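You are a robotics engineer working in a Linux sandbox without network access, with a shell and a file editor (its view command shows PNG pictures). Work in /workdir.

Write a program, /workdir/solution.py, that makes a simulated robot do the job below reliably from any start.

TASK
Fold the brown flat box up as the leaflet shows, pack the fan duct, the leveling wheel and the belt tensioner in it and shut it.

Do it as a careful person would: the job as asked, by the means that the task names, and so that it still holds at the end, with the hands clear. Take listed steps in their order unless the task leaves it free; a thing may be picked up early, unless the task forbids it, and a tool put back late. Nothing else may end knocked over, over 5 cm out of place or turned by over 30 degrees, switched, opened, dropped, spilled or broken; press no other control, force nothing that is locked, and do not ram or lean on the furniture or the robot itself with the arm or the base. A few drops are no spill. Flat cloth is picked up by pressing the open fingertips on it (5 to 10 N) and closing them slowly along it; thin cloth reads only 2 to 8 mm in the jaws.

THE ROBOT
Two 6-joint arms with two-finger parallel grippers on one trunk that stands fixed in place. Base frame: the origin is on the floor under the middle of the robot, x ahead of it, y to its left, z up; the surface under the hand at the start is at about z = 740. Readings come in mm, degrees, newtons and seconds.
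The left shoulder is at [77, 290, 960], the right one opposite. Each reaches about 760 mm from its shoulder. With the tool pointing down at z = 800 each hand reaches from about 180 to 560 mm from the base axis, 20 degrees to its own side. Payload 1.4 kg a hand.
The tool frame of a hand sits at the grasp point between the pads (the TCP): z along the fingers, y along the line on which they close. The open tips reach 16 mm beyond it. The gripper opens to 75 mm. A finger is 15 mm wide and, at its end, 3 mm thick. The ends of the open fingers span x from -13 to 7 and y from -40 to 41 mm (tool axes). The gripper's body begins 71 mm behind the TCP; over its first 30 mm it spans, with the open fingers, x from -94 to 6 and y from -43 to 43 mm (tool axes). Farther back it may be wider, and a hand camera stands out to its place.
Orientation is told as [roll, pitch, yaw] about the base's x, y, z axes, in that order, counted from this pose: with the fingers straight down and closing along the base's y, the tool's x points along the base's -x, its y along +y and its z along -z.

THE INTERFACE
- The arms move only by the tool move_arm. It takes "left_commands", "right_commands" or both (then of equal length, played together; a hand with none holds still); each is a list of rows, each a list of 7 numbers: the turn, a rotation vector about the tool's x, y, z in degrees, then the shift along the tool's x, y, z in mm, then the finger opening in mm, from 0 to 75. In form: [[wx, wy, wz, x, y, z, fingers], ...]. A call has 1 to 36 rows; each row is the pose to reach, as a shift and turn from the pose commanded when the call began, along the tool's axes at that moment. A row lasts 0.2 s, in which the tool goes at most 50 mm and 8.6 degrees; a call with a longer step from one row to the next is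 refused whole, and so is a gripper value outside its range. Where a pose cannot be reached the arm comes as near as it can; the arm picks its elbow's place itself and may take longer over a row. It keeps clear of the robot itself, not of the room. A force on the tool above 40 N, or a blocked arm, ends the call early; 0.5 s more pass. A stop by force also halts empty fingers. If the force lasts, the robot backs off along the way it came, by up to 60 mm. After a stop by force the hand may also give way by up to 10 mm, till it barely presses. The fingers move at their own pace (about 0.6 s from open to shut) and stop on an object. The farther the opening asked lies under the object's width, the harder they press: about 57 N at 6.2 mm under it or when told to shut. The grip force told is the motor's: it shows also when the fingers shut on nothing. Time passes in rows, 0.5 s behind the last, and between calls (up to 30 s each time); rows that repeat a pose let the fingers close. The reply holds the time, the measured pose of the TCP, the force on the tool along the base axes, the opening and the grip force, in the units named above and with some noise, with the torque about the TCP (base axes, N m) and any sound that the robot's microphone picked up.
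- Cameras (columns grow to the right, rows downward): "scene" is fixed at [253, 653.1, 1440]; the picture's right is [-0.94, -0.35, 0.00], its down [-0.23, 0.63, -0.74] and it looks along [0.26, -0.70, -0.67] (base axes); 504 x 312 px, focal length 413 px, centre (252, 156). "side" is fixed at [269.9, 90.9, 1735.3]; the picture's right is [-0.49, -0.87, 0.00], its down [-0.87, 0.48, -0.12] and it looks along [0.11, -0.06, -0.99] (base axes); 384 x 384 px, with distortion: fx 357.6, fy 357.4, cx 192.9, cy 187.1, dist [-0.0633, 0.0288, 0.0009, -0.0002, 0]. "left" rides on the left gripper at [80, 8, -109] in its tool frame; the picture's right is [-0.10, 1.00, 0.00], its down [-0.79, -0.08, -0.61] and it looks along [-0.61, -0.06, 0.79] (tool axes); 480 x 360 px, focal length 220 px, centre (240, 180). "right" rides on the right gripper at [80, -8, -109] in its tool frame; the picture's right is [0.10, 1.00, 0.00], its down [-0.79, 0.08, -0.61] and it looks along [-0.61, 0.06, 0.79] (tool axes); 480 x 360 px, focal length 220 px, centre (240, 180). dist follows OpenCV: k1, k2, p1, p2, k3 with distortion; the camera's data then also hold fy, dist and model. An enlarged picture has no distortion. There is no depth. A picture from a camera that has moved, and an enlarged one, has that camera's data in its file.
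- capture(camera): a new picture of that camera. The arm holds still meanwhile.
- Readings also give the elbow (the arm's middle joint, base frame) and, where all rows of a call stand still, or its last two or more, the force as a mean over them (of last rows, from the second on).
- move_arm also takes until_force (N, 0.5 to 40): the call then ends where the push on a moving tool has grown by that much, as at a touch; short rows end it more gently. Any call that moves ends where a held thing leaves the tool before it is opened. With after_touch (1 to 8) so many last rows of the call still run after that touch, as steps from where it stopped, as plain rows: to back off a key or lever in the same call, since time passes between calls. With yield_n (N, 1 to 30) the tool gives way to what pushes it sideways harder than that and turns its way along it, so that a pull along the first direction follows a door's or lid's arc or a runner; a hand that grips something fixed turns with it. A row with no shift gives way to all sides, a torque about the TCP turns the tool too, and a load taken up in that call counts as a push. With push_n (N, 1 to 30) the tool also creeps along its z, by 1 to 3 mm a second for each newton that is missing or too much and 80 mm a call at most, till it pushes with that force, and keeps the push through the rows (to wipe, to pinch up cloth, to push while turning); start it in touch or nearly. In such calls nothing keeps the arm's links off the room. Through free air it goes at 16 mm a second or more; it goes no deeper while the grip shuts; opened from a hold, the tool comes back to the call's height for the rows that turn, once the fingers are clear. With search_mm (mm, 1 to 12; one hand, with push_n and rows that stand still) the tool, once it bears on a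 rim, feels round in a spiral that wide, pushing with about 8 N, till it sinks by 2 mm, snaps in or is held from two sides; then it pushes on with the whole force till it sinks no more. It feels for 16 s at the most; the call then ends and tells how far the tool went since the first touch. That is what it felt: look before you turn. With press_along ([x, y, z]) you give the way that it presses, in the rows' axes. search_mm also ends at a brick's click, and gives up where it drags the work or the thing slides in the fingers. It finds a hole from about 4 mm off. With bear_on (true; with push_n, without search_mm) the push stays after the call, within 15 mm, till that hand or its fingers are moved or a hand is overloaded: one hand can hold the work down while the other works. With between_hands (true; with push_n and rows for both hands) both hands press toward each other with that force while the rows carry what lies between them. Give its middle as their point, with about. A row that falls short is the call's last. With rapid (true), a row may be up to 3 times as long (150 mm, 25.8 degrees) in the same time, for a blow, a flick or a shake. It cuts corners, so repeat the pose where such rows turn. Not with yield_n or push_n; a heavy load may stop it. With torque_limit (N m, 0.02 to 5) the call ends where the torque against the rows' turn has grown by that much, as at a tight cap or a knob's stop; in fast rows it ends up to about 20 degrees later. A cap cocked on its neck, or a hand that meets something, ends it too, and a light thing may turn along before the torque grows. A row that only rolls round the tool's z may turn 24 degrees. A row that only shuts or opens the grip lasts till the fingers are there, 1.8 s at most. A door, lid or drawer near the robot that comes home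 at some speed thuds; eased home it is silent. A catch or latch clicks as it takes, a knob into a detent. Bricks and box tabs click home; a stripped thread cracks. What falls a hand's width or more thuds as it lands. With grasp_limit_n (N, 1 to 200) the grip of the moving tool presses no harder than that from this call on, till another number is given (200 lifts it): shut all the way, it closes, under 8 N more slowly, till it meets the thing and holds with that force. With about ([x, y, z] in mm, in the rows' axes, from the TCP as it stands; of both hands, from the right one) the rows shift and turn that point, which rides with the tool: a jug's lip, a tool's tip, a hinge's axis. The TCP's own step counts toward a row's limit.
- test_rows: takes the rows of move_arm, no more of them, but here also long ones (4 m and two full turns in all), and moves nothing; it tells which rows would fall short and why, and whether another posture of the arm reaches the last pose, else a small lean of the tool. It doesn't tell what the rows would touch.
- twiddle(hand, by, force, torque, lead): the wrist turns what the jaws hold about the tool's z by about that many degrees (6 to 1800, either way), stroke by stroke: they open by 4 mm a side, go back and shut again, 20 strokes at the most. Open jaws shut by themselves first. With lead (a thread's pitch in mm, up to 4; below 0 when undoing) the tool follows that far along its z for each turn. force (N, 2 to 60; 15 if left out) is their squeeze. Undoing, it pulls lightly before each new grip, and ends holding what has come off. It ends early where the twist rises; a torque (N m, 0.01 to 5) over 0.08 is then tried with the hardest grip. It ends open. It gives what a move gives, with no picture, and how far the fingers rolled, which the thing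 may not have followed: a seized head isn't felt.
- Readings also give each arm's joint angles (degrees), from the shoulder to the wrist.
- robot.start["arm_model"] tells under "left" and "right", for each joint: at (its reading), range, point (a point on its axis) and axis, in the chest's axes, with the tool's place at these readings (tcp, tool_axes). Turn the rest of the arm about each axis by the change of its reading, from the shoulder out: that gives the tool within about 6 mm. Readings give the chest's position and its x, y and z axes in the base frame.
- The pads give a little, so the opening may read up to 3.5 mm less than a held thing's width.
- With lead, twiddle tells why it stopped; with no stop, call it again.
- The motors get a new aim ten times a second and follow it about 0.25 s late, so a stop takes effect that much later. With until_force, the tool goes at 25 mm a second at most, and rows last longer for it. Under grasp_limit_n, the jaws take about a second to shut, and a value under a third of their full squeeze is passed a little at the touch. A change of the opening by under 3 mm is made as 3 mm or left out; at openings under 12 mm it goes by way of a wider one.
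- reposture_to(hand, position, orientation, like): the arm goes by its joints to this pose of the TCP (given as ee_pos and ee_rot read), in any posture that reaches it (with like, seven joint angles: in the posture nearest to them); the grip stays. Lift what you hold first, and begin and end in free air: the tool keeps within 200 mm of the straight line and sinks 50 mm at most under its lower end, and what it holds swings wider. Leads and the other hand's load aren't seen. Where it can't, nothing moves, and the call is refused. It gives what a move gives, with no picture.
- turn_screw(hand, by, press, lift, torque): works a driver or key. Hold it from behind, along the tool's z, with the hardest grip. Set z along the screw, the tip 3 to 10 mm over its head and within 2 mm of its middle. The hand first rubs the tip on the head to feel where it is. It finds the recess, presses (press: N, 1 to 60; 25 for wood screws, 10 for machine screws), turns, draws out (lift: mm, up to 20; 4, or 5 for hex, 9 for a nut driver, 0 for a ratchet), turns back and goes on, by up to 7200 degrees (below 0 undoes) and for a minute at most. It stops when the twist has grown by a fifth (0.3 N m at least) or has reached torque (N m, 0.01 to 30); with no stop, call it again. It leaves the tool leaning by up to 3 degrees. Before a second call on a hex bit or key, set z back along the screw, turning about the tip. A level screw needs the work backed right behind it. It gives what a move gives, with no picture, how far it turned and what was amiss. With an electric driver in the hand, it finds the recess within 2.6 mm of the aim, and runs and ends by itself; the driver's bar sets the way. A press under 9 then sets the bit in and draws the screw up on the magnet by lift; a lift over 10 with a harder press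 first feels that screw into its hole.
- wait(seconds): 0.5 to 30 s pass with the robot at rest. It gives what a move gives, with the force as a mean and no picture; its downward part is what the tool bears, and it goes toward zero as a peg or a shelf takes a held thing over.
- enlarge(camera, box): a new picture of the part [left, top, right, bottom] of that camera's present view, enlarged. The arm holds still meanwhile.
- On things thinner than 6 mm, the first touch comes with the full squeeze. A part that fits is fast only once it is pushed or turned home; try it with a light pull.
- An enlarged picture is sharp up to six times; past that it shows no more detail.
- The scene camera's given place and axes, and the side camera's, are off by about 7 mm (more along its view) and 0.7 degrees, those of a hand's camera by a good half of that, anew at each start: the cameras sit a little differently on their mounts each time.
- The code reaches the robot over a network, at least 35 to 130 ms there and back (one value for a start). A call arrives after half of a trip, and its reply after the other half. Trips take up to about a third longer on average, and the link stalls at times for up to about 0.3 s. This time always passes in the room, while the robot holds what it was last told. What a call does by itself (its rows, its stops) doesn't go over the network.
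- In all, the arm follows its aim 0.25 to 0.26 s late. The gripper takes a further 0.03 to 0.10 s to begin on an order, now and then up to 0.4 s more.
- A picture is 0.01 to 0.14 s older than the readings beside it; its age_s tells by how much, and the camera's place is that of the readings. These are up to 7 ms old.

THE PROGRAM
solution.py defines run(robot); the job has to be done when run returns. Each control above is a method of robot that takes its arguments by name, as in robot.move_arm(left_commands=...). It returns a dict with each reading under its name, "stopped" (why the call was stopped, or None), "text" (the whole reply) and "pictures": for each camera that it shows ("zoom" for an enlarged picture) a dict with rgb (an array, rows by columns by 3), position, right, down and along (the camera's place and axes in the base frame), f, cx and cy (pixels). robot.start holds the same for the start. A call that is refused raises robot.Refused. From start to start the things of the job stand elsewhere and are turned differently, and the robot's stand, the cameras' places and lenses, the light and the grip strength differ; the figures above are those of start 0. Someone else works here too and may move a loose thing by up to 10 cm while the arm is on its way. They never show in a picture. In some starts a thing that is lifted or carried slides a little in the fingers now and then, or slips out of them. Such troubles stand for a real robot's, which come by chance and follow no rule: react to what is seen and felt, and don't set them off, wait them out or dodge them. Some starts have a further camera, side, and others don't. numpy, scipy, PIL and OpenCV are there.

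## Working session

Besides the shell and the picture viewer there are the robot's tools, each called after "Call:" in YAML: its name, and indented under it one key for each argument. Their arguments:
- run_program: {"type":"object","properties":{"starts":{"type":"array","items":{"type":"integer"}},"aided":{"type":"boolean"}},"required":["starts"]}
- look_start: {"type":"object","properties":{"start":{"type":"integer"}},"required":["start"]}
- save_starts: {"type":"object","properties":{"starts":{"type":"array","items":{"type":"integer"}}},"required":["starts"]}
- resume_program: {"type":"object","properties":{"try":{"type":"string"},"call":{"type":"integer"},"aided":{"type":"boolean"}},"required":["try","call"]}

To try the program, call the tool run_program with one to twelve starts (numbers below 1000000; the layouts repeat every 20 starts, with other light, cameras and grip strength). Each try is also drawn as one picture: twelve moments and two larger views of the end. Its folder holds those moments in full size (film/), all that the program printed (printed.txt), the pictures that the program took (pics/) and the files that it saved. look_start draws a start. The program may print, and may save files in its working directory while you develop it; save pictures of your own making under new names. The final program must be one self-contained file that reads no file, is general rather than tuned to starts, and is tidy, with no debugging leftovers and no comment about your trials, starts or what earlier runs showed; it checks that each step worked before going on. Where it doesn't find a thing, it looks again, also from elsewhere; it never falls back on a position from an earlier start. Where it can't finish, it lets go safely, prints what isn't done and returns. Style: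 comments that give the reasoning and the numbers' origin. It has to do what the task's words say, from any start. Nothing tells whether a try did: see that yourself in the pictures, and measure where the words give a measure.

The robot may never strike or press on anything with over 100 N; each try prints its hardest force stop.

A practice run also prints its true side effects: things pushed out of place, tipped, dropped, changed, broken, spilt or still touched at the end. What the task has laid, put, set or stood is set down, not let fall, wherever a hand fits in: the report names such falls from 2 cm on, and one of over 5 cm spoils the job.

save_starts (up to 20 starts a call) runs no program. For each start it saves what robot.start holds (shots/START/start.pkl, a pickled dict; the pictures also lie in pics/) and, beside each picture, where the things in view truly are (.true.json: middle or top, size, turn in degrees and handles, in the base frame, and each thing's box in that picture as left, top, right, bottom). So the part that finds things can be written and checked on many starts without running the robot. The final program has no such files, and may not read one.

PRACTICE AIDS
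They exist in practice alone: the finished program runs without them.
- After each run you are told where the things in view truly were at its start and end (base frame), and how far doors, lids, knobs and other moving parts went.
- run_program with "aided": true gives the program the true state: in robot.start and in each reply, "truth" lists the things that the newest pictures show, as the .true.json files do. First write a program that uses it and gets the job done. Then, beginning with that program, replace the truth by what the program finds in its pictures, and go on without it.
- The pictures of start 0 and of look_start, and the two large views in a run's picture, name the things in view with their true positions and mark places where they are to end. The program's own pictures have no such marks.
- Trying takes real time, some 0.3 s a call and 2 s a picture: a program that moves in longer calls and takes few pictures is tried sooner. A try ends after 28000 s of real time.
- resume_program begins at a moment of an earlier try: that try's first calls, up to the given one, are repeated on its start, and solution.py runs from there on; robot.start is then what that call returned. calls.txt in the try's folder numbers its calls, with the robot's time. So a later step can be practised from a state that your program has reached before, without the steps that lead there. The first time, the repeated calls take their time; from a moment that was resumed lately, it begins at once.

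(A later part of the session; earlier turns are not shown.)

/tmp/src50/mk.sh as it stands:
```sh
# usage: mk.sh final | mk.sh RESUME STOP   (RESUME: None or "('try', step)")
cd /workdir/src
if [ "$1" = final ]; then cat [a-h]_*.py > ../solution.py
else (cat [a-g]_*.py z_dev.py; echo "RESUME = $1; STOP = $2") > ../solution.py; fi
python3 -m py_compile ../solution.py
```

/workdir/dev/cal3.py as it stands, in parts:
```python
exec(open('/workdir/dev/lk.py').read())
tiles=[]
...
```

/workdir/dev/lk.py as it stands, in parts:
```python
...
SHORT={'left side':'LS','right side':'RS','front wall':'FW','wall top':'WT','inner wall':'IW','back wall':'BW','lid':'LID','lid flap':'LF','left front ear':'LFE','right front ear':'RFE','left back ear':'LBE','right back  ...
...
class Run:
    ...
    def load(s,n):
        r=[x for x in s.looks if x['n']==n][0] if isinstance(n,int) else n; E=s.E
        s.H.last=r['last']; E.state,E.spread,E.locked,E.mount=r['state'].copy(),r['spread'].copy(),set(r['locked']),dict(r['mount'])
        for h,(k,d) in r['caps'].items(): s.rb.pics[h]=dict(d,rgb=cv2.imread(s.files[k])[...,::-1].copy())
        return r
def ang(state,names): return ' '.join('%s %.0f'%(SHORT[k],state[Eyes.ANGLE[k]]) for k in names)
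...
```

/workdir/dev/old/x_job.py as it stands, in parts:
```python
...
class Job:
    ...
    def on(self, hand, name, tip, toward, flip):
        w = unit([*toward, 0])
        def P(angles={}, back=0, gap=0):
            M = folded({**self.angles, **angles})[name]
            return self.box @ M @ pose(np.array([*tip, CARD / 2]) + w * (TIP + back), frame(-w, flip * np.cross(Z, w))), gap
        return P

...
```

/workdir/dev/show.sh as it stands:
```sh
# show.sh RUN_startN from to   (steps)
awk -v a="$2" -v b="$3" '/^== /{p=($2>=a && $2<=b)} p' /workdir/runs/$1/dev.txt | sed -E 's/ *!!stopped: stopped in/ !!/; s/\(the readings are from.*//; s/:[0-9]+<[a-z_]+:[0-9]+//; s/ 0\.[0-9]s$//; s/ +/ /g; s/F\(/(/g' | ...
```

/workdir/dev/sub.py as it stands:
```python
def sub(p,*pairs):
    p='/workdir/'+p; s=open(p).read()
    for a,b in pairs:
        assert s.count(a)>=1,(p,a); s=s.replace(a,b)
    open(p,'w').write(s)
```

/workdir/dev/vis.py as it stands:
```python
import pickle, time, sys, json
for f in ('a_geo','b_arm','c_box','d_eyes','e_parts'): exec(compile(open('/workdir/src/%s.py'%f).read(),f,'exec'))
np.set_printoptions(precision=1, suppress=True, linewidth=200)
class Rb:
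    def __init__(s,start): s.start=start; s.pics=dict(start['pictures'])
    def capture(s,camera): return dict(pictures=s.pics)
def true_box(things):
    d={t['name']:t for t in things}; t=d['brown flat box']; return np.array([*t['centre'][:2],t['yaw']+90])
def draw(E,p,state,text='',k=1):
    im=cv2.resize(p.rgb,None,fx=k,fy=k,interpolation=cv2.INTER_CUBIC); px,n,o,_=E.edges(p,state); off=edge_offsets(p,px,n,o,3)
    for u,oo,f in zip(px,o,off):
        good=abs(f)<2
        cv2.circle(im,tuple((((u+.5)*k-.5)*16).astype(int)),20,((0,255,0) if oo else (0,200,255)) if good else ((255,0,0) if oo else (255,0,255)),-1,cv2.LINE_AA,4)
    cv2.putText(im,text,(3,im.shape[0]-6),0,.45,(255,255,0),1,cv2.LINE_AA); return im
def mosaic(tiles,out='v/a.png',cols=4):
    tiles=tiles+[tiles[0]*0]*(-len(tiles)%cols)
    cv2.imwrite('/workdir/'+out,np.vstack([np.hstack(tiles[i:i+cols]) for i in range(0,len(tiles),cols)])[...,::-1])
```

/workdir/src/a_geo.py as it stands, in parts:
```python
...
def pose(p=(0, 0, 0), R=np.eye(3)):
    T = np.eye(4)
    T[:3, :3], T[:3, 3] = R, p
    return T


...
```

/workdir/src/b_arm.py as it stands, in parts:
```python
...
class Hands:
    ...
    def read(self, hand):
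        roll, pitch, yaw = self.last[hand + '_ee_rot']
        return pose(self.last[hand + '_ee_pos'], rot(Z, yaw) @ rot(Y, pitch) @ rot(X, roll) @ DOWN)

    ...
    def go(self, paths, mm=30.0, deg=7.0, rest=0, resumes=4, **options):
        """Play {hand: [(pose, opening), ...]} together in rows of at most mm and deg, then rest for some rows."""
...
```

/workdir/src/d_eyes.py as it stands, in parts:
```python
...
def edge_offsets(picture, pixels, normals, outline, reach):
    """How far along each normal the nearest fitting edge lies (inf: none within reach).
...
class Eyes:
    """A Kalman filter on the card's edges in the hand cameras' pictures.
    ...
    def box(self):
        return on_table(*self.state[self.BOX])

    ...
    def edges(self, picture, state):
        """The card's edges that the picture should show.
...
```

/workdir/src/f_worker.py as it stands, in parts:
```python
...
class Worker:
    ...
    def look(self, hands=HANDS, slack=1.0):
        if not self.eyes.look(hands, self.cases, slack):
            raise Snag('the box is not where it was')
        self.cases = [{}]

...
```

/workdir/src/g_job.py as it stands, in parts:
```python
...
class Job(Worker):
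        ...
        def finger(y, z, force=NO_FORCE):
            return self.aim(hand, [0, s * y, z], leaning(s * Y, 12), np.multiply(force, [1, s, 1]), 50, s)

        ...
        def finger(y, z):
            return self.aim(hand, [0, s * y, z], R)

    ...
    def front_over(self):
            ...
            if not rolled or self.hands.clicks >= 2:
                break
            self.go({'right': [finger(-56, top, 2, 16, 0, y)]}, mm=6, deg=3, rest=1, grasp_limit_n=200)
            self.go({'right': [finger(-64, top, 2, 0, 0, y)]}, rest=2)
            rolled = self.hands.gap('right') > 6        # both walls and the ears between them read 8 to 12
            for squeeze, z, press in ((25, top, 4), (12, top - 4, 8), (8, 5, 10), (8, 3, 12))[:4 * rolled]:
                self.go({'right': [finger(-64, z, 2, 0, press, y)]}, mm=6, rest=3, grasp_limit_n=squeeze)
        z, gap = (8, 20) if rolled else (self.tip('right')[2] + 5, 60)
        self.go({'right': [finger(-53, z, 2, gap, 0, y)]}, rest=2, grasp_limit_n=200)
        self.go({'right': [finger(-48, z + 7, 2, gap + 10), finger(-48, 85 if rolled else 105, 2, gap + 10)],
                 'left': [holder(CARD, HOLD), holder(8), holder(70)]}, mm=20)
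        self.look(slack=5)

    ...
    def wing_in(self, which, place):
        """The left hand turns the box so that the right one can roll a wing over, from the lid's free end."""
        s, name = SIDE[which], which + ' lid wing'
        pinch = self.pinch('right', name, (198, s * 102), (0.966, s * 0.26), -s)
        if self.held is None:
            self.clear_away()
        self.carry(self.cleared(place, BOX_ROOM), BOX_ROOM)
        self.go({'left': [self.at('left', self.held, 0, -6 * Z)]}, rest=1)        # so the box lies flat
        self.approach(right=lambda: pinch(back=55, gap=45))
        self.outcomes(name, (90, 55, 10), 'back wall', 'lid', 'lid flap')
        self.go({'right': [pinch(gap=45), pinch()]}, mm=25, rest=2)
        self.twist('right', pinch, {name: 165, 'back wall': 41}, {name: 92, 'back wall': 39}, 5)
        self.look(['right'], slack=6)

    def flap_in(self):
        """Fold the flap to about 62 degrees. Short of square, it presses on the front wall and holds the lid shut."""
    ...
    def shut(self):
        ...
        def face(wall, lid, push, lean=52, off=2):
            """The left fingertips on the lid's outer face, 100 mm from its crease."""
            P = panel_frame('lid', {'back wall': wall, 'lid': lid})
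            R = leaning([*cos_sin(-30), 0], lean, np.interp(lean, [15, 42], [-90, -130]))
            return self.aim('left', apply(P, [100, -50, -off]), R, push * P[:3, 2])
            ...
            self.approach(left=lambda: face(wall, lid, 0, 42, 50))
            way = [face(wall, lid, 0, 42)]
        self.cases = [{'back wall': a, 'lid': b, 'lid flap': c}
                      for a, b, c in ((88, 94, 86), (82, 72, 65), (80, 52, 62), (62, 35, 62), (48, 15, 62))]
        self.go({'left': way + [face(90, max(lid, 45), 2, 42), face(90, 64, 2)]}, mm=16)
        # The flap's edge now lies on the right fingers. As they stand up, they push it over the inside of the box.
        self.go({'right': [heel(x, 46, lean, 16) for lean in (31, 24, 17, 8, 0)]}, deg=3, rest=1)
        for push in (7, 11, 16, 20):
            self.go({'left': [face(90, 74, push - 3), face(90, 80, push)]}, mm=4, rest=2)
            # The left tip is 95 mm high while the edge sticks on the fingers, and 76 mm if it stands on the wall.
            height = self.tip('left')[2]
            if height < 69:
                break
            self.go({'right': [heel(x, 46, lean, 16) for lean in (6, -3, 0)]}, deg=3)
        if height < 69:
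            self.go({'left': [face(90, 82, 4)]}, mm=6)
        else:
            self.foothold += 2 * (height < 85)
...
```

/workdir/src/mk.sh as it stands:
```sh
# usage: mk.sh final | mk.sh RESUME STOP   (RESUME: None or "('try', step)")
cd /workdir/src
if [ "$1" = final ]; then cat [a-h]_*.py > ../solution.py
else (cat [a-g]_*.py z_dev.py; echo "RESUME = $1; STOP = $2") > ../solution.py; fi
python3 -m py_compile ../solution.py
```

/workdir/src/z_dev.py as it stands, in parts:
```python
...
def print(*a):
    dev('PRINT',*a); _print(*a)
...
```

```bash
cd /workdir; sh dev/show.sh 071_start36 15 15 | head -36; echo; sh dev/show.sh 071_start29 17 17 | head -30; echo;  sh dev/show.sh 071_start36 0 0 | head -30
```

```text
== 15 pack the fan duct (call 258)
259 502 travel L(296 -12 220) g75 (-0 1 -2) 
260 505 travel R(-202 92 75) g75 (1 -3 1) 
261 PART r fan duct (372 -84 744 19) true(371 -83 753 20) inbox(-209 71 4) whole 1
262 508 pack:1561 R(-210 82 10) g75 (1 1 1) | duct(393 -62 753 20 0)
263 512 pack:1562 R(-209 80 9) g0 (0 0 -0) 
264 513 pack:1563 R(-210 82 36) g0 (-0 1 -1) 
PRINT pack the fan duct: the fan duct is not in the fingers
265 515 let_go:918 L(292 -11 275) g75 (-0 3 -2) 
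266 516 let_go:918 R(-211 100 87) g20 (0 -0 -3) 
267 518 travel R(-280 141 194) g75 (-1 3 -2) 
268 521 travel L(16 41 221) g75 (4 3 -2) 
270 LOOK lr [sc 416 n 390 sh 0.97 su 5] at(375 136 109) err(1 -1 -0)
271 525 travel L(300 -14 222) g75 (-1 -4 2) 
272 527 travel R(-206 99 80) g75 (-1 1 2) 
273 PART r fan duct (394 -59 744 18) true(393 -62 753 20) inbox(-191 45 4) whole 1
274 528 travel R(-190 71 78) g75 (-3 6 -0) 
275 PART r fan duct (393 -60 744 20) true(393 -62 753 20) inbox(-191 46 4) whole 1
276 531 pack:1561 R(-191 55 10) g75 (1 1 0) 
277 533 pack:1562 R(-191 55 10) g47 (-0 1 0) 
278 534 pack:1563 R(-190 56 34) g47 (1 -2 -3) | duct(392 -61 777 20 0)
279 539 pack:1566 R(15 34 66) g47 (-3 2 0) | duct(338 142 807 109 0)
281 LOOK lr [sc 250 n 240 sh 0.94 su 3] at(374 136 109) err(2 -0 -0)
282 542 pack:1570 R(16 36 12) g47 (-1 -0 0) | duct(334 142 756 109 0)
283 545 pack:1577 R(15 37 89) g75 (-5 8 -2) | duct(334 142 752 109 0)
285 LOOK lr [sc 299 n 307 sh 0.91 su 1] at(373 137 109) err(3 -0 -0)
285 PART r fan duct (332 148 744 108) true(334 142 752 109) inbox(24 36 4) whole 1

== 17 pack the belt tensioner (call 262)
263 506 travel R(-334 -44 74) g75 (0 -9 0) 
264 PART r belt tensioner (536 -166 744 -164) true(532 -163 753 16) inbox(-339 -65 4) whole 1
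265 509 pack:1561 R(-338 -62 10) g75 (-0 2 1) | tensioner(503 -160 753 25 0)
266 513 pack:1562 R(-338 -63 8) g0 (-0 -1 -0) | tensioner(494 -150 753 28 0)
267 514 pack:1563 R(-337 -62 33) g0 (-0 -6 -2) 
PRINT pack the belt tensioner: the belt tensioner is not in the fingers
268 516 let_go:918 L(296 -9 273) g75 (-0 2 -1) 
269 517 let_go:918 R(-337 -49 83) g20 (-0 -6 -0) 
270 519 travel R(-280 128 193) g75 (1 -5 2) 
271 522 travel L(13 39 223) g75 (1 -0 0) 
273 LOOK lr [sc 419 n 388 sh 0.97 su 4] at(373 138 108) err(1 -3 0) WT 84/89
274 526 travel L(299 -15 220) g75 (-1 -4 1) 
275 528 travel R(-337 -36 77) g75 (1 8 -0) 
276 PART r belt tensioner (498 -151 744 28) true(494 -150 753 27) inbox(-314 -29 4) whole 1
277 530 travel R(-320 -7 74) g75 (-0 -8 -2) 
278 PART r belt tensioner (498 -148 744 27) true(494 -150 753 27) inbox(-311 -30 4) whole 1
279 532 pack:1561 R(-313 -29 12) g75 (-0 3 1) 
280 534 pack:1562 R(-313 -31 12) g55 (-0 -2 1) | tensioner(496 -150 753 27 0)
281 536 pack:1563 R(-313 -27 34) g55 (0 -2 -3) | tensioner(492 -151 774 27 1)
282 540 pack:1566 R(-22 2 66) g55 (-0 1 1) | tensioner(378 116 805 109 1)
284 LOOK lr [sc 334 n 315 sh 0.93 su 2] at(372 138 108) err(2 -2 -0) WT 84/89
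285 543 pack:1570 R(-21 0 10) g55 (-1 2 1) | tensioner(377 116 752 109 1)
286 546 pack:1577 R(-22 0 92) g75 (1 -1 -1) 
288 LOOK lr [sc 361 n 337 sh 0.92 su 1] at(372 138 108) err(1 -2 -0) WT 84/89
288 PART r belt tensioner (377 122 744 112) true(377 116 752 109) inbox(-16 -0 4) whole 1

== 0 start the right side (call 10)
 12 16 travel L(13 96 72) g0 (0 -0 2) R(-0 -97 71) g0 (4 1 -0) 
 14 LOOK lr [sc 267 n 287 sh 0.94 su 3] at(377 184 11) err(1 3 0)
 15 19 drag L(13 98 3) g0 (0 1 13) R(-1 -99 -1) g0 (-1 -1 15) 
 16 22 drag L(-4 67 3) g0 (2 7 14) R(-51 -120 -2) g0 (5 0 12) | box(352 153 3 0)
 17 23 drag L(-5 65 3) g0 (2 7 14) R(-55 -122 -2) g0 (6 1 12) | box(350 151 3 0)
 18 25 drag L(10 94 69) g0 (-1 -1 -1) R(-2 -98 66) g0 (-1 -1 -2) 
 20 LOOK lr [sc 251 n 270 sh 0.93 su 1] at(351 155 2) err(1 4 -1)
 21 26 travel L(-0 117 75) g50 (5 -1 -1) R(-1 -95 72) g0 (-1 -1 -2) 
 23 LOOK rl [sc 262 n 285 sh 0.93 su 1] at(351 154 2) err(1 3 -1)
 24 31 start_side:1177 L(1 114 6) g50 (1 -0 5) R(-6 -102 -4) g0 (0 1 24) 
 25 32 start_side:1178 L(2 96 6) g50 (3 12 5) R(-5 -97 -2) g0 (-0 -3 24) 
 26 37 start_side:1179 L(1 13 168) g50 (-4 9 4) | box(351 124 3 47) RS 47 LS 27 BW 15 FW 2 duct(372 -82 753 20 0) wheel(450 -63 753 14 0) tensioner(527 -43 753 6 0)
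 27 41 start_side:1180 R(-5 -98 -2) g0 (0 -3 23) | box(350 152 3 2) RS 2 BW 0 FW 0 LS 10
 28 43 start_side:1181 L(-2 114 58) g50 (1 -1 -1) 
 29 45 start_side:1182 L(-2 115 74) g50 (0 0 -1) R(-2 -96 67) g0 (1 -0 -2) | box(349 152 3 0) RS 10
 31 LOOK lr [sc 260 n 281 sh 0.93 su 3] at(350 155 3) err(1 3 -0) LS 9/10 RS 11/10 RW 2/1
PRINT start the right side: not yet
 32 47 travel L(0 114 75) g50 (2 -1 0) R(-1 -98 67) g0 (1 0 -0) 
 34 LOOK rl [sc 252 n 276 sh 0.92 su 0] at(350 155 3) err(1 3 -0)
 35 51 start_side:1177 L(2 113 6) g50 (0 0 4) R(-4 -101 -4) g0 (-1 0 24) | box(349 151 3 2) RS 2
 36 53 start_side:1178 L(1 91 7) g50 (-0 11 5) R(-4 -97 -2) g0 (-0 -4 23) | box(349 151 3 1) LS 15
 37 57 start_side:1179 L(-0 0 162) g50 (5 5 2) | box(350 121 3 51) RS 51 LS 28 BW 17 FW 8 tensioner(527 -45 753 6 0)
 38 61 start_side:1180 R(-4 -97 -2) g0 (0 -4 22) | box(350 121 3 52)
 39 64 start_side:1181 L(-1 115 57) g50 (3 -2 -2) | box(348 148 3 18) RS 18 LS 12 BW 5 FW 3
 40 66 start_side:1182 L(-2 115 72) g50 (-0 0 -1) R(-1 -97 68) g0 (2 1 -2) | box(347 151 4 0) RS 20 FW 1
 42 LOOK lr [sc 222 n 260 sh 0.88 su 3] at(347 154 4) err(0 3 -0) LS 8/12 RS 17/20 RW 8/1
```

```bash
cd /workdir; python3 - <<'E'
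exec(open('dev/sub.py').read())
sub('src/g_job.py',("""            self.go({'left': [face(90, 74, push - 3), face(90, 80, push)]}, mm=4, rest=2)
""","""            with suppress(Snag):        # the edge may come free with a jolt that stops the move
                self.go({'left': [face(90, 74, push - 3), face(90, 80, push)]}, mm=4, rest=2)
"""),
("""        self.go({'right': [finger(-53, z, 2, gap, 0, y)]}, rest=2, grasp_limit_n=200)
""","""        self.go({'right': [finger(-53, z, 2, gap, 0, y)]}, mm=7, rest=2, grasp_limit_n=200)
"""))
E
for s in 91 38 22 36 29 52 33 55; do echo "-- $s"; sh dev/show.sh 071_start$s 18 18 | grep -E "shut [LR]" | sed -n 2,5p | cut -c1-120;  sh dev/show.sh 071_start$s 9 9 | grep LOOK | tail -1 | grep -o "FW.*IW [0-9/-]*"; sh dev/show.sh 071_start$s 12 12 | grep LOOK | grep -o "LW [0-9/]*" | tr '\n' ' '; echo; done; sh src/mk.sh None None
```

```text
-- 91
FW 43/42 WT 19/26 IW 7/0
LW 91/92 
-- 38
FW 46/46 WT 17/24 IW 7/1
LW 92/93 
-- 22
FW 45/45 WT 18/26 IW 9/1
LW 93/95 
-- 36
FW 47/47 WT 17/24 IW 9/1
LW 73/92 LW 77/92 LW 91/94 
-- 29
FW 48/49 WT 16/24 IW 11/1
LW 77/96 LW 83/96 LW 84/96 LW 91/96 
-- 52
FW 50/52 WT 14/18 IW 7/-0
LW 88/94 
-- 33
FW 49/50 WT 18/27 IW 11/0
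LW 92/95 
-- 55
FW 50/51 WT 16/25 IW 11/0
LW 77/94 LW 78/94 LW 92/91 
```

```bash
cd /workdir; ls dev | tr '\n' ' '; sh dev/show.sh 071_start36 12 12 | cut -c1-160; sed -n 1,40p dev/relook.py 2>/dev/null | cut -c1-220
```

```text
bot0.py c1.py c2.py cal.py cal1.py cal2.py cal3.py d1.py d2.py dry.py e1.py e2.py e3.py e4.py ex0.py fake.py final_068.py g1.py g2.py hue.py l2.py l3.py l4.py l5.py lag.py lay.py lib0.py lk.py mg.py mk.sh old p0.py p1.py p2.py pe.py plan.py pt.py q.py q2.py q3.py reach.py s1.py s2.py s3.py s4.py s5.py s6.py s7.py s8.py show.sh sub.py tool_at.py top.py tr.py v1.py v2.py v3.py v4.py v5.py v6.py v7.py v8.py v9.py vis.py x1.py x2.py x_job_48.py x_job_61.py x_job_65.py x_job_66_tip.py x_job_69.py x_job_old43.py x_worker_66.py == 12 fold the left wing in (call 209)
211 374 travel L(-19 -81 71) g39 (2 3 1) 
212 LOOK l [sc 155 n 143 sh 0.97 su 0] at(359 150 89) err(1 -0 -0)
213 377 take L(-18 -82 17) g2 (1 1 1) | box(361 150 89 0)
214 384 slide L(170 2 21) g2 (-0 3 2) | box(425 262 -119 4)
215 385 wing_in:1482 L(-20 -82 20) g2 (0 -0 5) | box(425 262 -119 3)
216 388 travel R(213 119 114) g45 (-1 1 1) | box(425 261 -119 3)
217 LOOK r [sc 134 n 198 sh 0.70 su 8] [sc 157 n 190 sh 0.81 su 14] at(421 265 240) err(-2 -6 -1)
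218 390 travel R(218 117 102) g45 (-2 3 0) 
219 LOOK r [sc 146 n 197 sh 0.80 su 3] at(418 262 240) err(2 -6 -1)
220 392 wing_in:1485 R(175 102 79) g2 (0 1 0) 
221 399 twist R(167 58 95) g2 (2 1 3) | box(425 264 -118 4) LW 156 LF -15 RBE 88
222 405 twist L(-23 -81 19) g2 (-0 -2 5) R(167 59 95) g2 (3 1 3) | box(426 264 -118 4)
223 409 twist R(189 76 148) g28 (-3 0 1) | box(426 264 -118 3) LF -4 LW 92
224 LOOK r [sc 276 n 306 sh 0.85 su 13] at(423 269 241) err(-3 -5 -1) BW 35/38 LID 0/0 LF -0/-4 LW 73/92
PRINT fold the left wing in: not yet
225 411 slide L(-13 -80 20) g2 (-2 1 1) | box(425 263 -118 3)
226 412 wing_in:1482 L(-21 -82 19) g2 (1 -1 6) | box(425 262 -118 3)
227 413 travel R(196 89 140) g45 (-2 1 2) 
228 LOOK r [sc 235 n 299 sh 0.79 su 5] at(420 261 242) err(3 -4 -0) LW 77/92
229 416 wing_in:1485 R(159 82 100) g2 (2 -0 -0) | LW 77
230 421 twist R(164 55 95) g2 (3 1 3) | box(427 264 -118 4) LW 156 LF -16
231 426 twist L(-25 -80 19) g2 (-1 -2 5) R(164 56 95) g2 (3 1 1) | box(428 264 -118 4)
232 431 twist R(190 75 150) g28 (-2 1 -0) | box(427 264 -118 3) LF -5 LW 94
233 LOOK r [sc 272 n 265 sh 0.85 su 3] at(426 269 243) err(-4 -3 1) BW 37/38 LID -2/0 LF 0/-5 LW 91/94
```

```bash
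cd /workdir; cat dev/lk.py | cut -c1-260
```

```text
"""offline replay of logged looks"""
import pickle, sys, json, glob, time
for f in ('a_geo','b_arm','c_box','d_eyes','e_parts'): exec(compile(open('/workdir/src/%s.py'%f).read(),f,'exec'))
exec(open('/workdir/dev/vis.py').read().split('class Rb')[1].join(['class Rb','']))
np.set_printoptions(precision=1, suppress=True, linewidth=200)
SHORT={'left side':'LS','right side':'RS','front wall':'FW','wall top':'WT','inner wall':'IW','back wall':'BW','lid':'LID','lid flap':'LF','left front ear':'LFE','right front ear':'RFE','left back ear':'LBE','right back ear':'RBE','left lid wing':'LW','right l
def i3(v): return '(%s)'%' '.join('%.0f'%x for x in v)
class Run:
    def __init__(s,name,base=None):
        s.dir='/workdir/runs/'+name; s.L=pickle.load(open(s.dir+'/log.pkl','rb')); s.looks=s.L['looks']
        s.files=dict(zip([x['n'] for x in s.L['log'] if x['call']=='capture'],sorted([f for f in glob.glob(s.dir+'/pics/*.png') if '/000_' not in f],key=lambda f:int(f.split('/')[-1].split('_')[0]))))
        s.start=pickle.load(open('/workdir/runs/%s/start.pkl'%(base or name),'rb')); s.rb=Rb(s.start); s.H=Hands(s.rb); s.E=Eyes(s.rb,s.H)
    def load(s,n):
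        r=[x for x in s.looks if x['n']==n][0] if isinstance(n,int) else n; E=s.E
        s.H.last=r['last']; E.state,E.spread,E.locked,E.mount=r['state'].copy(),r['spread'].copy(),set(r['locked']),dict(r['mount'])
        for h,(k,d) in r['caps'].items(): s.rb.pics[h]=dict(d,rgb=cv2.imread(s.files[k])[...,::-1].copy())
        return r
def ang(state,names): return ' '.join('%s %.0f'%(SHORT[k],state[Eyes.ANGLE[k]]) for k in names)
def counts(E,state):
    c=np.zeros(4,int)
    for p in E.pictures:
        px,n,o,_=E.edges(p,state); h=np.abs(edge_offsets(p,px,n,o,3))<2; c+=[(h&o).sum(),(~h&o).sum(),(h&~o).sum(),(~h&~o).sum()]
    return c
import re
def part_cases(name):
    R=Run(name); log={x['n']:x for x in R.L['log']}; mount=R.looks[-1]['mount']; caps=sorted(R.files)
    for line in open(R.dir+'/dev.txt'):
        m=re.match(r' *(\d+) +PART (\w) (\w+ \w+) (.*)',line)
        if not m: continue
        n=int(m[1]); h='left' if m[2]=='l' else 'right'; k=max(c for c in caps if c<=n and log[c]['kw']['camera']==h)
        d=json.load(open(R.files[k][:-3]+'json')); d['rgb']=cv2.imread(R.files[k])[...,::-1].copy()
        lk=[x for x in R.looks if x['n']==n]; R.H.last=log[k]['last']; R.E.state=(lk[0]['after'] if lk else log[n]['state']).copy(); R.E.mount=mount; R.rb.pics[h]=d
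        t=re.search(r'true\((.*?)\)',m[4])
        yield R,n,m[3],R.E.snap(h)[0],(np.array(t[1].split(),float) if t else None)
```

```bash
cd /workdir; cat dev/vis.py | cut -c1-200 | head -30; cat > dev/ov.py <<'E'
"""ov.py RUN n [name=angle...]: replay a look, draw its overlay and print the fits of the cases"""
exec(open('/workdir/dev/lk.py').read())
R=Run(sys.argv[1]); r=R.load(int(sys.argv[2])); E=R.E
fits=[]; _f=Eyes.fit
def spy(s,p,b):
    f=_f(s,p,b); fits.append((b,f)); return f
Eyes.fit=spy
ok=E.look(r['hands'],r['cases'],r['slack'],r['stray'])
names=list(r['cases'][0])
for b,f in fits: print('from',ang(b[0],names),'->',ang(f.belief[0],names),'score %.0f flaws %.0f found %d share %.2f su %.0f'%(f.score,f.flaws,f.found,f.share,f.surprise))
print('true',{SHORT[k]:round(r['angles'].get(k,0)) for k in names})
ims=[]
for p in E.pictures:
    im=cv2.resize(p.rgb,None,fx=2,fy=2,interpolation=cv2.INTER_CUBIC)
    px,n,o,_=E.edges(p,E.state); h=np.abs(edge_offsets(p,px,n,o,3))<2
    for a,b,c in zip(px,o,h): cv2.circle(im,tuple(np.int32(a*2+1)),2,((0,255,0) if b else (0,255,255)) if c else ((255,0,0) if b else (255,0,255)),-1)
    ims.append(im)
cv2.imwrite('/tmp/ov.png',np.hstack(ims)[...,::-1])
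E
python3 dev/ov.py 071_start36 224
```

```text
import pickle, time, sys, json
for f in ('a_geo','b_arm','c_box','d_eyes','e_parts'): exec(compile(open('/workdir/src/%s.py'%f).read(),f,'exec'))
np.set_printoptions(precision=1, suppress=True, linewidth=200)
class Rb:
    def __init__(s,start): s.start=start; s.pics=dict(start['pictures'])
    def capture(s,camera): return dict(pictures=s.pics)
def true_box(things):
    d={t['name']:t for t in things}; t=d['brown flat box']; return np.array([*t['centre'][:2],t['yaw']+90])
def draw(E,p,state,text='',k=1):
    im=cv2.resize(p.rgb,None,fx=k,fy=k,interpolation=cv2.INTER_CUBIC); px,n,o,_=E.edges(p,state); off=edge_offsets(p,px,n,o,3)
    for u,oo,f in zip(px,o,off):
        good=abs(f)<2
        cv2.circle(im,tuple((((u+.5)*k-.5)*16).astype(int)),20,((0,255,0) if oo else (0,200,255)) if good else ((255,0,0) if oo else (255,0,255)),-1,cv2.LINE_AA,4)
    cv2.putText(im,text,(3,im.shape[0]-6),0,.45,(255,255,0),1,cv2.LINE_AA); return im
def mosaic(tiles,out='v/a.png',cols=4):
    tiles=tiles+[tiles[0]*0]*(-len(tiles)%cols)
    cv2.imwrite('/workdir/'+out,np.vstack([np.hstack(tiles[i:i+cols]) for i in range(0,len(tiles),cols)])[...,::-1])
from LW 90 BW 36 LID -2 LF -0 -> LW 91 BW 35 LID -0 LF -0 score 226 flaws -35 found 246 share 0.83 su 5
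from LW 55 BW 36 LID -2 LF -0 -> LW 73 BW 35 LID 0 LF -0 score 276 flaws -44 found 306 share 0.85 su 13
from LW 10 BW 36 LID -2 LF -0 -> LW 10 BW 35 LID -0 LF 0 score 203 flaws -9 found 249 share 0.75 su 5
true {'LW': 92, 'BW': 38, 'LID': 0, 'LF': -4}
```

View /tmp/ov.png

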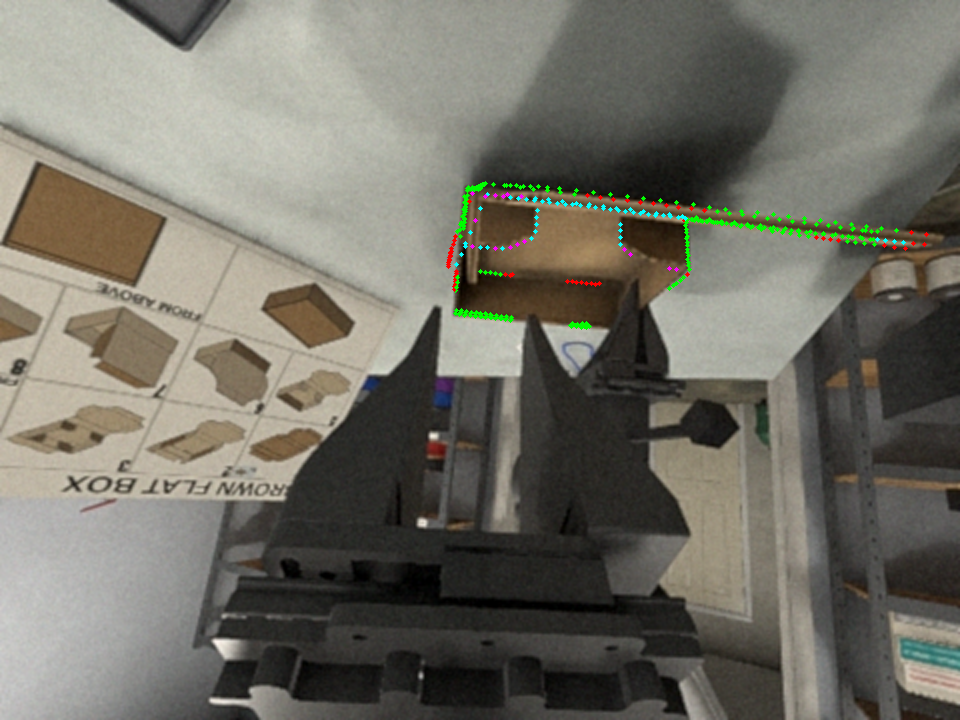

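```bash
cd /workdir; python3 - <<'E'
exec(open('dev/sub.py').read())
sub('src/g_job.py',("""{name: 92, 'back wall': 39}, 5)
""","""{name: 92, 'back wall': 39}, 5)
        # From there the wing is seen edge-on. Nearer the lid's middle, its edge shows against the table.
        self.go({'right': [(pose(self.eyes.box()[:3, 1] * -35 * s) @ self.hands.command['right'][0], 60)]})
"""))
E
sh src/mk.sh None None; timeout 500 python3 dev/dry.py 4 11 | tail -12; sh src/mk.sh None None
```

```text
## 4 t 465 calls 169 pics 92 (370, 135, 108) [15, 24, 15]
  fold the right front ear in: [above:137] r clamp 1/6;
  fold the left front ear in: [ear_in:145] r slab 16;
  shut the lid: [shut:531] apart 33;
## 11 t 484 calls 174 pics 95 (370, 171, 108) [22, 31, 23]
  fold the right front ear in: [above:137] r clamp 2/17; [ear_in:143] r clamp 2/13; [ear_in:145] r clamp 1/11;
  fold the left front ear in: [ear_in:145] r slab 16;
  start the front wall: [start_front:188] r clamp 1/5;
  lock the front wall: [finger:248] r clamp 1/5;
  shut the lid: [shut:524] apart 32; [shut:531] apart 32;
```

Call:
run_program:
  starts: [21,23,24,25,27,28,30,37,39,46,54,80]
  aided: true

```text
start 21: the program ran to its end; ended at 592 s after 304 calls; force stops 0; side effects: spares tray was pushed out of place; picture: runs/072_start21/film.png
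truly, at the start (base frame, mm): brown flat box middle [329.0, 150.0, 741.0], turned -106.0 degrees; fan duct middle [351.0, -102.0, 753.0], turned -106.0 degrees; brown flat box inside top [331.0, 149.0, 743.0], turned -106.0 degrees; leveling wheel middle [425.0, -132.0, 753.0], turned -112.0 degrees; belt tensioner middle [499.0, -162.0, 753.0], turned -120.0 degrees; brown flat box left side middle [357.0, 249.0, 741.0], turned to 0.0 degrees (shut 90.0, open 0.0); brown flat box left back ear middle [442.0, 225.0, 741.0], turned to 0.0 degrees (shut 90.0, open 0.0); brown flat box back wall middle [414.0, 126.0, 741.0], turned to -0.0 degrees (shut 90.0, open 0.0); brown flat box front wall middle [244.0, 174.0, 741.0], turned to -0.0 degrees (shut 90.0, open 0.0); brown flat box left front ear middle [271.0, 274.0, 741.0], turned to -0.0 degrees (shut 90.0, open 0.0); brown flat box wall top middle [220.0, 181.0, 741.0], turned to -0.0 degrees (shut 90.0, open 0.0); brown flat box inner wall middle [197.0, 188.0, 741.0], turned to 0.0 degrees (shut 90.0, open 0.0); brown flat box right side middle [301.0, 51.0, 741.0], turned to 0.0 degrees (shut 90.0, open 0.0); spares tray middle [425.0, -132.0, 744.0], turned -112.0 degrees; brown flat box left lid wing middle [522.0, 192.0, 741.0], turned to 0.0 degrees (shut 90.0, open 0.0); brown flat box right back ear middle [385.0, 27.0, 741.0], turned to 0.0 degrees (shut 90.0, open 0.0)
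truly, at the end (base frame, mm): brown flat box middle [372.0, 146.0, 741.0], turned 18.0 degrees; fan duct middle [331.0, 158.0, 752.0], turned 17.0 degrees; brown flat box inside top [371.0, 147.0, 743.0], turned 18.0 degrees; leveling wheel middle [397.0, 180.0, 752.0], turned -77.0 degrees; belt tensioner middle [378.0, 128.0, 752.0], turned 17.0 degrees; spares tray middle [476.0, -144.0, 744.0], turned -126.0 degrees; brown flat box left front ear middle [339.0, 69.0, 763.0], turned to 89.5 degrees (shut 90.0, open 0.0); brown flat box back wall middle [351.0, 210.0, 763.0], turned to 87.3 degrees (shut 90.0, open 0.0); brown flat box wall top middle [391.0, 85.0, 784.0], turned to 93.7 degrees (shut 90.0, open 0.0); brown flat box left back ear middle [298.0, 189.0, 763.0], turned to 89.3 degrees (shut 90.0, open 0.0); brown flat box front wall middle [392.0, 82.0, 763.0], turned to 89.3 degrees (shut 90.0, open 0.0); brown flat box inner wall middle [390.0, 89.0, 763.0], turned to 85.3 degrees (shut 90.0, open 0.0); brown flat box lid flap middle [389.0, 93.0, 761.0], turned to 84.0 degrees (shut 90.0, open 0.0); brown flat box lid middle [370.0, 152.0, 781.0], turned to 95.5 degrees (shut 90.0, open 0.0); brown flat box left side middle [294.0, 121.0, 763.0], turned to 89.7 degrees (shut 90.0, open 0.0); brown flat box right front ear middle [443.0, 101.0, 763.0], turned to 89.5 degrees (shut 90.0, open 0.0)
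truly, parts that move: brown flat box left side turns from 90 (shut) to 0 (open) degrees: 0 at the start, -0.1 to 139.1 on the way, 89.7 at the end; brown flat box left back ear turns from 90 (shut) to 0 (open) degrees: 0 at the start, -9.9 to 147.2 on the way, 89.3 at the end; brown flat box back wall turns from 90 (shut) to 0 (open) degrees: -0 at the start, -0 to 88.3 on the way, 87.3 at the end; brown flat box front wall turns from 90 (shut) to 0 (open) degrees: -0 at the start, -0.1 to 90.7 on the way, 89.3 at the end; brown flat box left front ear turns from 90 (shut) to 0 (open) degrees: -0 at the start, -9.9 to 131 on the way, 89.5 at the end; brown flat box wall top turns from 90 (shut) to 0 (open) degrees: -0 at the start, -0 to 97.7 on the way, 93.7 at the end; brown flat box inner wall turns from 90 (shut) to 0 (open) degrees: 0 at the start, -8.4 to 109.2 on the way, 85.3 at the end; brown flat box right side turns from 90 (shut) to 0 (open) degrees: 0 at the start, 0 to 143.2 on the way, 90.5 at the end
pack the leveling wheel: the leveling wheel is not in the fingers
The box is folded, packed and shut.

start 23: the program ran to its end; ended at 549 s after 286 calls; force stops 0; side effects: none; picture: runs/072_start23/film.png
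truly, at the start (base frame, mm): brown flat box middle [326.0, 135.0, 741.0], turned -78.0 degrees; fan duct middle [326.0, -135.0, 753.0], turned -89.0 degrees; brown flat box inside top [328.0, 135.0, 743.0], turned -78.0 degrees; leveling wheel middle [406.0, -142.0, 753.0], turned -95.0 degrees; belt tensioner middle [485.0, -148.0, 753.0], turned -103.0 degrees; spares tray middle [406.0, -142.0, 744.0], turned -95.0 degrees; brown flat box front wall middle [239.0, 117.0, 741.0], turned to -0.0 degrees (shut 90.0, open 0.0); brown flat box right side middle [346.0, 34.0, 741.0], turned to 0.0 degrees (shut 90.0, open 0.0); brown flat box wall top middle [215.0, 112.0, 741.0], turned to -0.0 degrees (shut 90.0, open 0.0); brown flat box back wall middle [412.0, 152.0, 741.0], turned to -0.0 degrees (shut 90.0, open 0.0); brown flat box right front ear middle [258.0, 16.0, 741.0], turned to -0.0 degrees (shut 90.0, open 0.0); brown flat box left side middle [305.0, 236.0, 741.0], turned to 0.0 degrees (shut 90.0, open 0.0); brown flat box inner wall middle [191.0, 107.0, 741.0], turned to 0.0 degrees (shut 90.0, open 0.0); brown flat box right back ear middle [432.0, 51.0, 741.0], turned to 0.0 degrees (shut 90.0, open 0.0); brown flat box left front ear middle [217.0, 218.0, 741.0], turned to -0.0 degrees (shut 90.0, open 0.0); brown flat box left back ear middle [391.0, 253.0, 741.0], turned to 0.0 degrees (shut 90.0, open 0.0)
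truly, at the end (base frame, mm): brown flat box middle [371.0, 137.0, 742.0], turned 18.0 degrees; fan duct middle [330.0, 149.0, 752.0], turned 18.0 degrees; brown flat box inside top [371.0, 139.0, 743.0], turned 18.0 degrees; leveling wheel middle [397.0, 172.0, 752.0], turned -41.0 degrees; belt tensioner middle [378.0, 121.0, 752.0], turned 18.0 degrees; spares tray middle [406.0, -142.0, 744.0], turned -95.0 degrees; brown flat box left front ear middle [339.0, 60.0, 763.0], turned to 89.5 degrees (shut 90.0, open 0.0); brown flat box wall top middle [391.0, 77.0, 784.0], turned to 95.1 degrees (shut 90.0, open 0.0); brown flat box back wall middle [351.0, 202.0, 763.0], turned to 87.3 degrees (shut 90.0, open 0.0); brown flat box front wall middle [392.0, 73.0, 763.0], turned to 89.3 degrees (shut 90.0, open 0.0); brown flat box left back ear middle [298.0, 180.0, 763.0], turned to 89.3 degrees (shut 90.0, open 0.0); brown flat box inner wall middle [389.0, 80.0, 763.0], turned to 84.0 degrees (shut 90.0, open 0.0); brown flat box lid flap middle [388.0, 85.0, 761.0], turned to 83.7 degrees (shut 90.0, open 0.0); brown flat box left side middle [294.0, 112.0, 763.0], turned to 89.8 degrees (shut 90.0, open 0.0); brown flat box lid middle [369.0, 144.0, 781.0], turned to 95.7 degrees (shut 90.0, open 0.0); brown flat box right front ear middle [442.0, 93.0, 763.0], turned to 89.5 degrees (shut 90.0, open 0.0)
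truly, parts that move: brown flat box front wall turns from 90 (shut) to 0 (open) degrees: -0 at the start, -0.1 to 91.2 on the way, 89.3 at the end; brown flat box right side turns from 90 (shut) to 0 (open) degrees: 0 at the start, 0 to 140.1 on the way, 90.2 at the end; brown flat box wall top turns from 90 (shut) to 0 (open) degrees: -0 at the start, -0 to 97.2 on the way, 95.1 at the end; brown flat box back wall turns from 90 (shut) to 0 (open) degrees: -0 at the start, -0 to 88.1 on the way, 87.3 at the end; brown flat box right front ear turns from 90 (shut) to 0 (open) degrees: -0 at the start, -12 to 130.1 on the way, 89.5 at the end; brown flat box left side turns from 90 (shut) to 0 (open) degrees: 0 at the start, -0.1 to 138.4 on the way, 89.8 at the end; brown flat box inner wall turns from 90 (shut) to 0 (open) degrees: 0 at the start, -8.1 to 101.9 on the way, 84 at the end; brown flat box right back ear turns from 90 (shut) to 0 (open) degrees: 0 at the start, -12 to 147.9 on the way, 89.4 at the end
The box is folded, packed and shut.

start 24: the program ran to its end; ended at 580 s after 290 calls; force stops 0; side effects: none; picture: runs/072_start24/film.png
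truly, at the start (base frame, mm): brown flat box middle [377.0, 76.0, 741.0], turned -93.0 degrees; fan duct middle [403.0, -149.0, 753.0], turned -83.0 degrees; brown flat box inside top [379.0, 76.0, 743.0], turned -93.0 degrees; leveling wheel middle [483.0, -149.0, 753.0], turned -89.0 degrees; belt tensioner middle [563.0, -148.0, 753.0], turned -97.0 degrees; brown flat box front wall middle [289.0, 81.0, 741.0], turned to -0.0 degrees (shut 90.0, open 0.0); brown flat box wall top middle [264.0, 83.0, 741.0], turned to -0.0 degrees (shut 90.0, open 0.0); brown flat box inner wall middle [240.0, 84.0, 741.0], turned to 0.0 degrees (shut 90.0, open 0.0); brown flat box left front ear middle [293.0, 184.0, 741.0], turned to -0.0 degrees (shut 90.0, open 0.0); brown flat box right front ear middle [282.0, -22.0, 741.0], turned to -0.0 degrees (shut 90.0, open 0.0); brown flat box left side middle [383.0, 179.0, 741.0], turned to 0.0 degrees (shut 90.0, open 0.0); brown flat box right side middle [372.0, -27.0, 741.0], turned to 0.0 degrees (shut 90.0, open 0.0); spares tray middle [483.0, -149.0, 744.0], turned -89.0 degrees; brown flat box back wall middle [466.0, 72.0, 741.0], turned to -0.0 degrees (shut 90.0, open 0.0); brown flat box left back ear middle [470.0, 175.0, 741.0], turned to 0.0 degrees (shut 90.0, open 0.0); brown flat box right back ear middle [459.0, -31.0, 741.0], turned to 0.0 degrees (shut 90.0, open 0.0)
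truly, at the end (base frame, mm): brown flat box middle [374.0, 133.0, 741.0], turned 18.0 degrees; fan duct middle [332.0, 147.0, 752.0], turned 16.0 degrees; brown flat box inside top [374.0, 135.0, 743.0], turned 18.0 degrees; leveling wheel middle [399.0, 168.0, 752.0], turned -31.0 degrees; belt tensioner middle [379.0, 117.0, 752.0], turned 16.0 degrees; spares tray middle [483.0, -149.0, 744.0], turned -89.0 degrees; brown flat box left front ear middle [341.0, 56.0, 763.0], turned to 89.5 degrees (shut 90.0, open 0.0); brown flat box wall top middle [393.0, 73.0, 784.0], turned to 91.2 degrees (shut 90.0, open 0.0); brown flat box front wall middle [394.0, 69.0, 763.0], turned to 89.3 degrees (shut 90.0, open 0.0); brown flat box inner wall middle [392.0, 76.0, 763.0], turned to 87.8 degrees (shut 90.0, open 0.0); brown flat box back wall middle [354.0, 198.0, 763.0], turned to 87.3 degrees (shut 90.0, open 0.0); brown flat box lid flap middle [391.0, 81.0, 761.0], turned to 83.9 degrees (shut 90.0, open 0.0); brown flat box right back ear middle [409.0, 211.0, 763.0], turned to 89.4 degrees (shut 90.0, open 0.0); brown flat box left back ear middle [301.0, 177.0, 763.0], turned to 89.3 degrees (shut 90.0, open 0.0); brown flat box left side middle [297.0, 109.0, 763.0], turned to 89.7 degrees (shut 90.0, open 0.0); brown flat box right front ear middle [445.0, 89.0, 763.0], turned to 89.6 degrees (shut 90.0, open 0.0)
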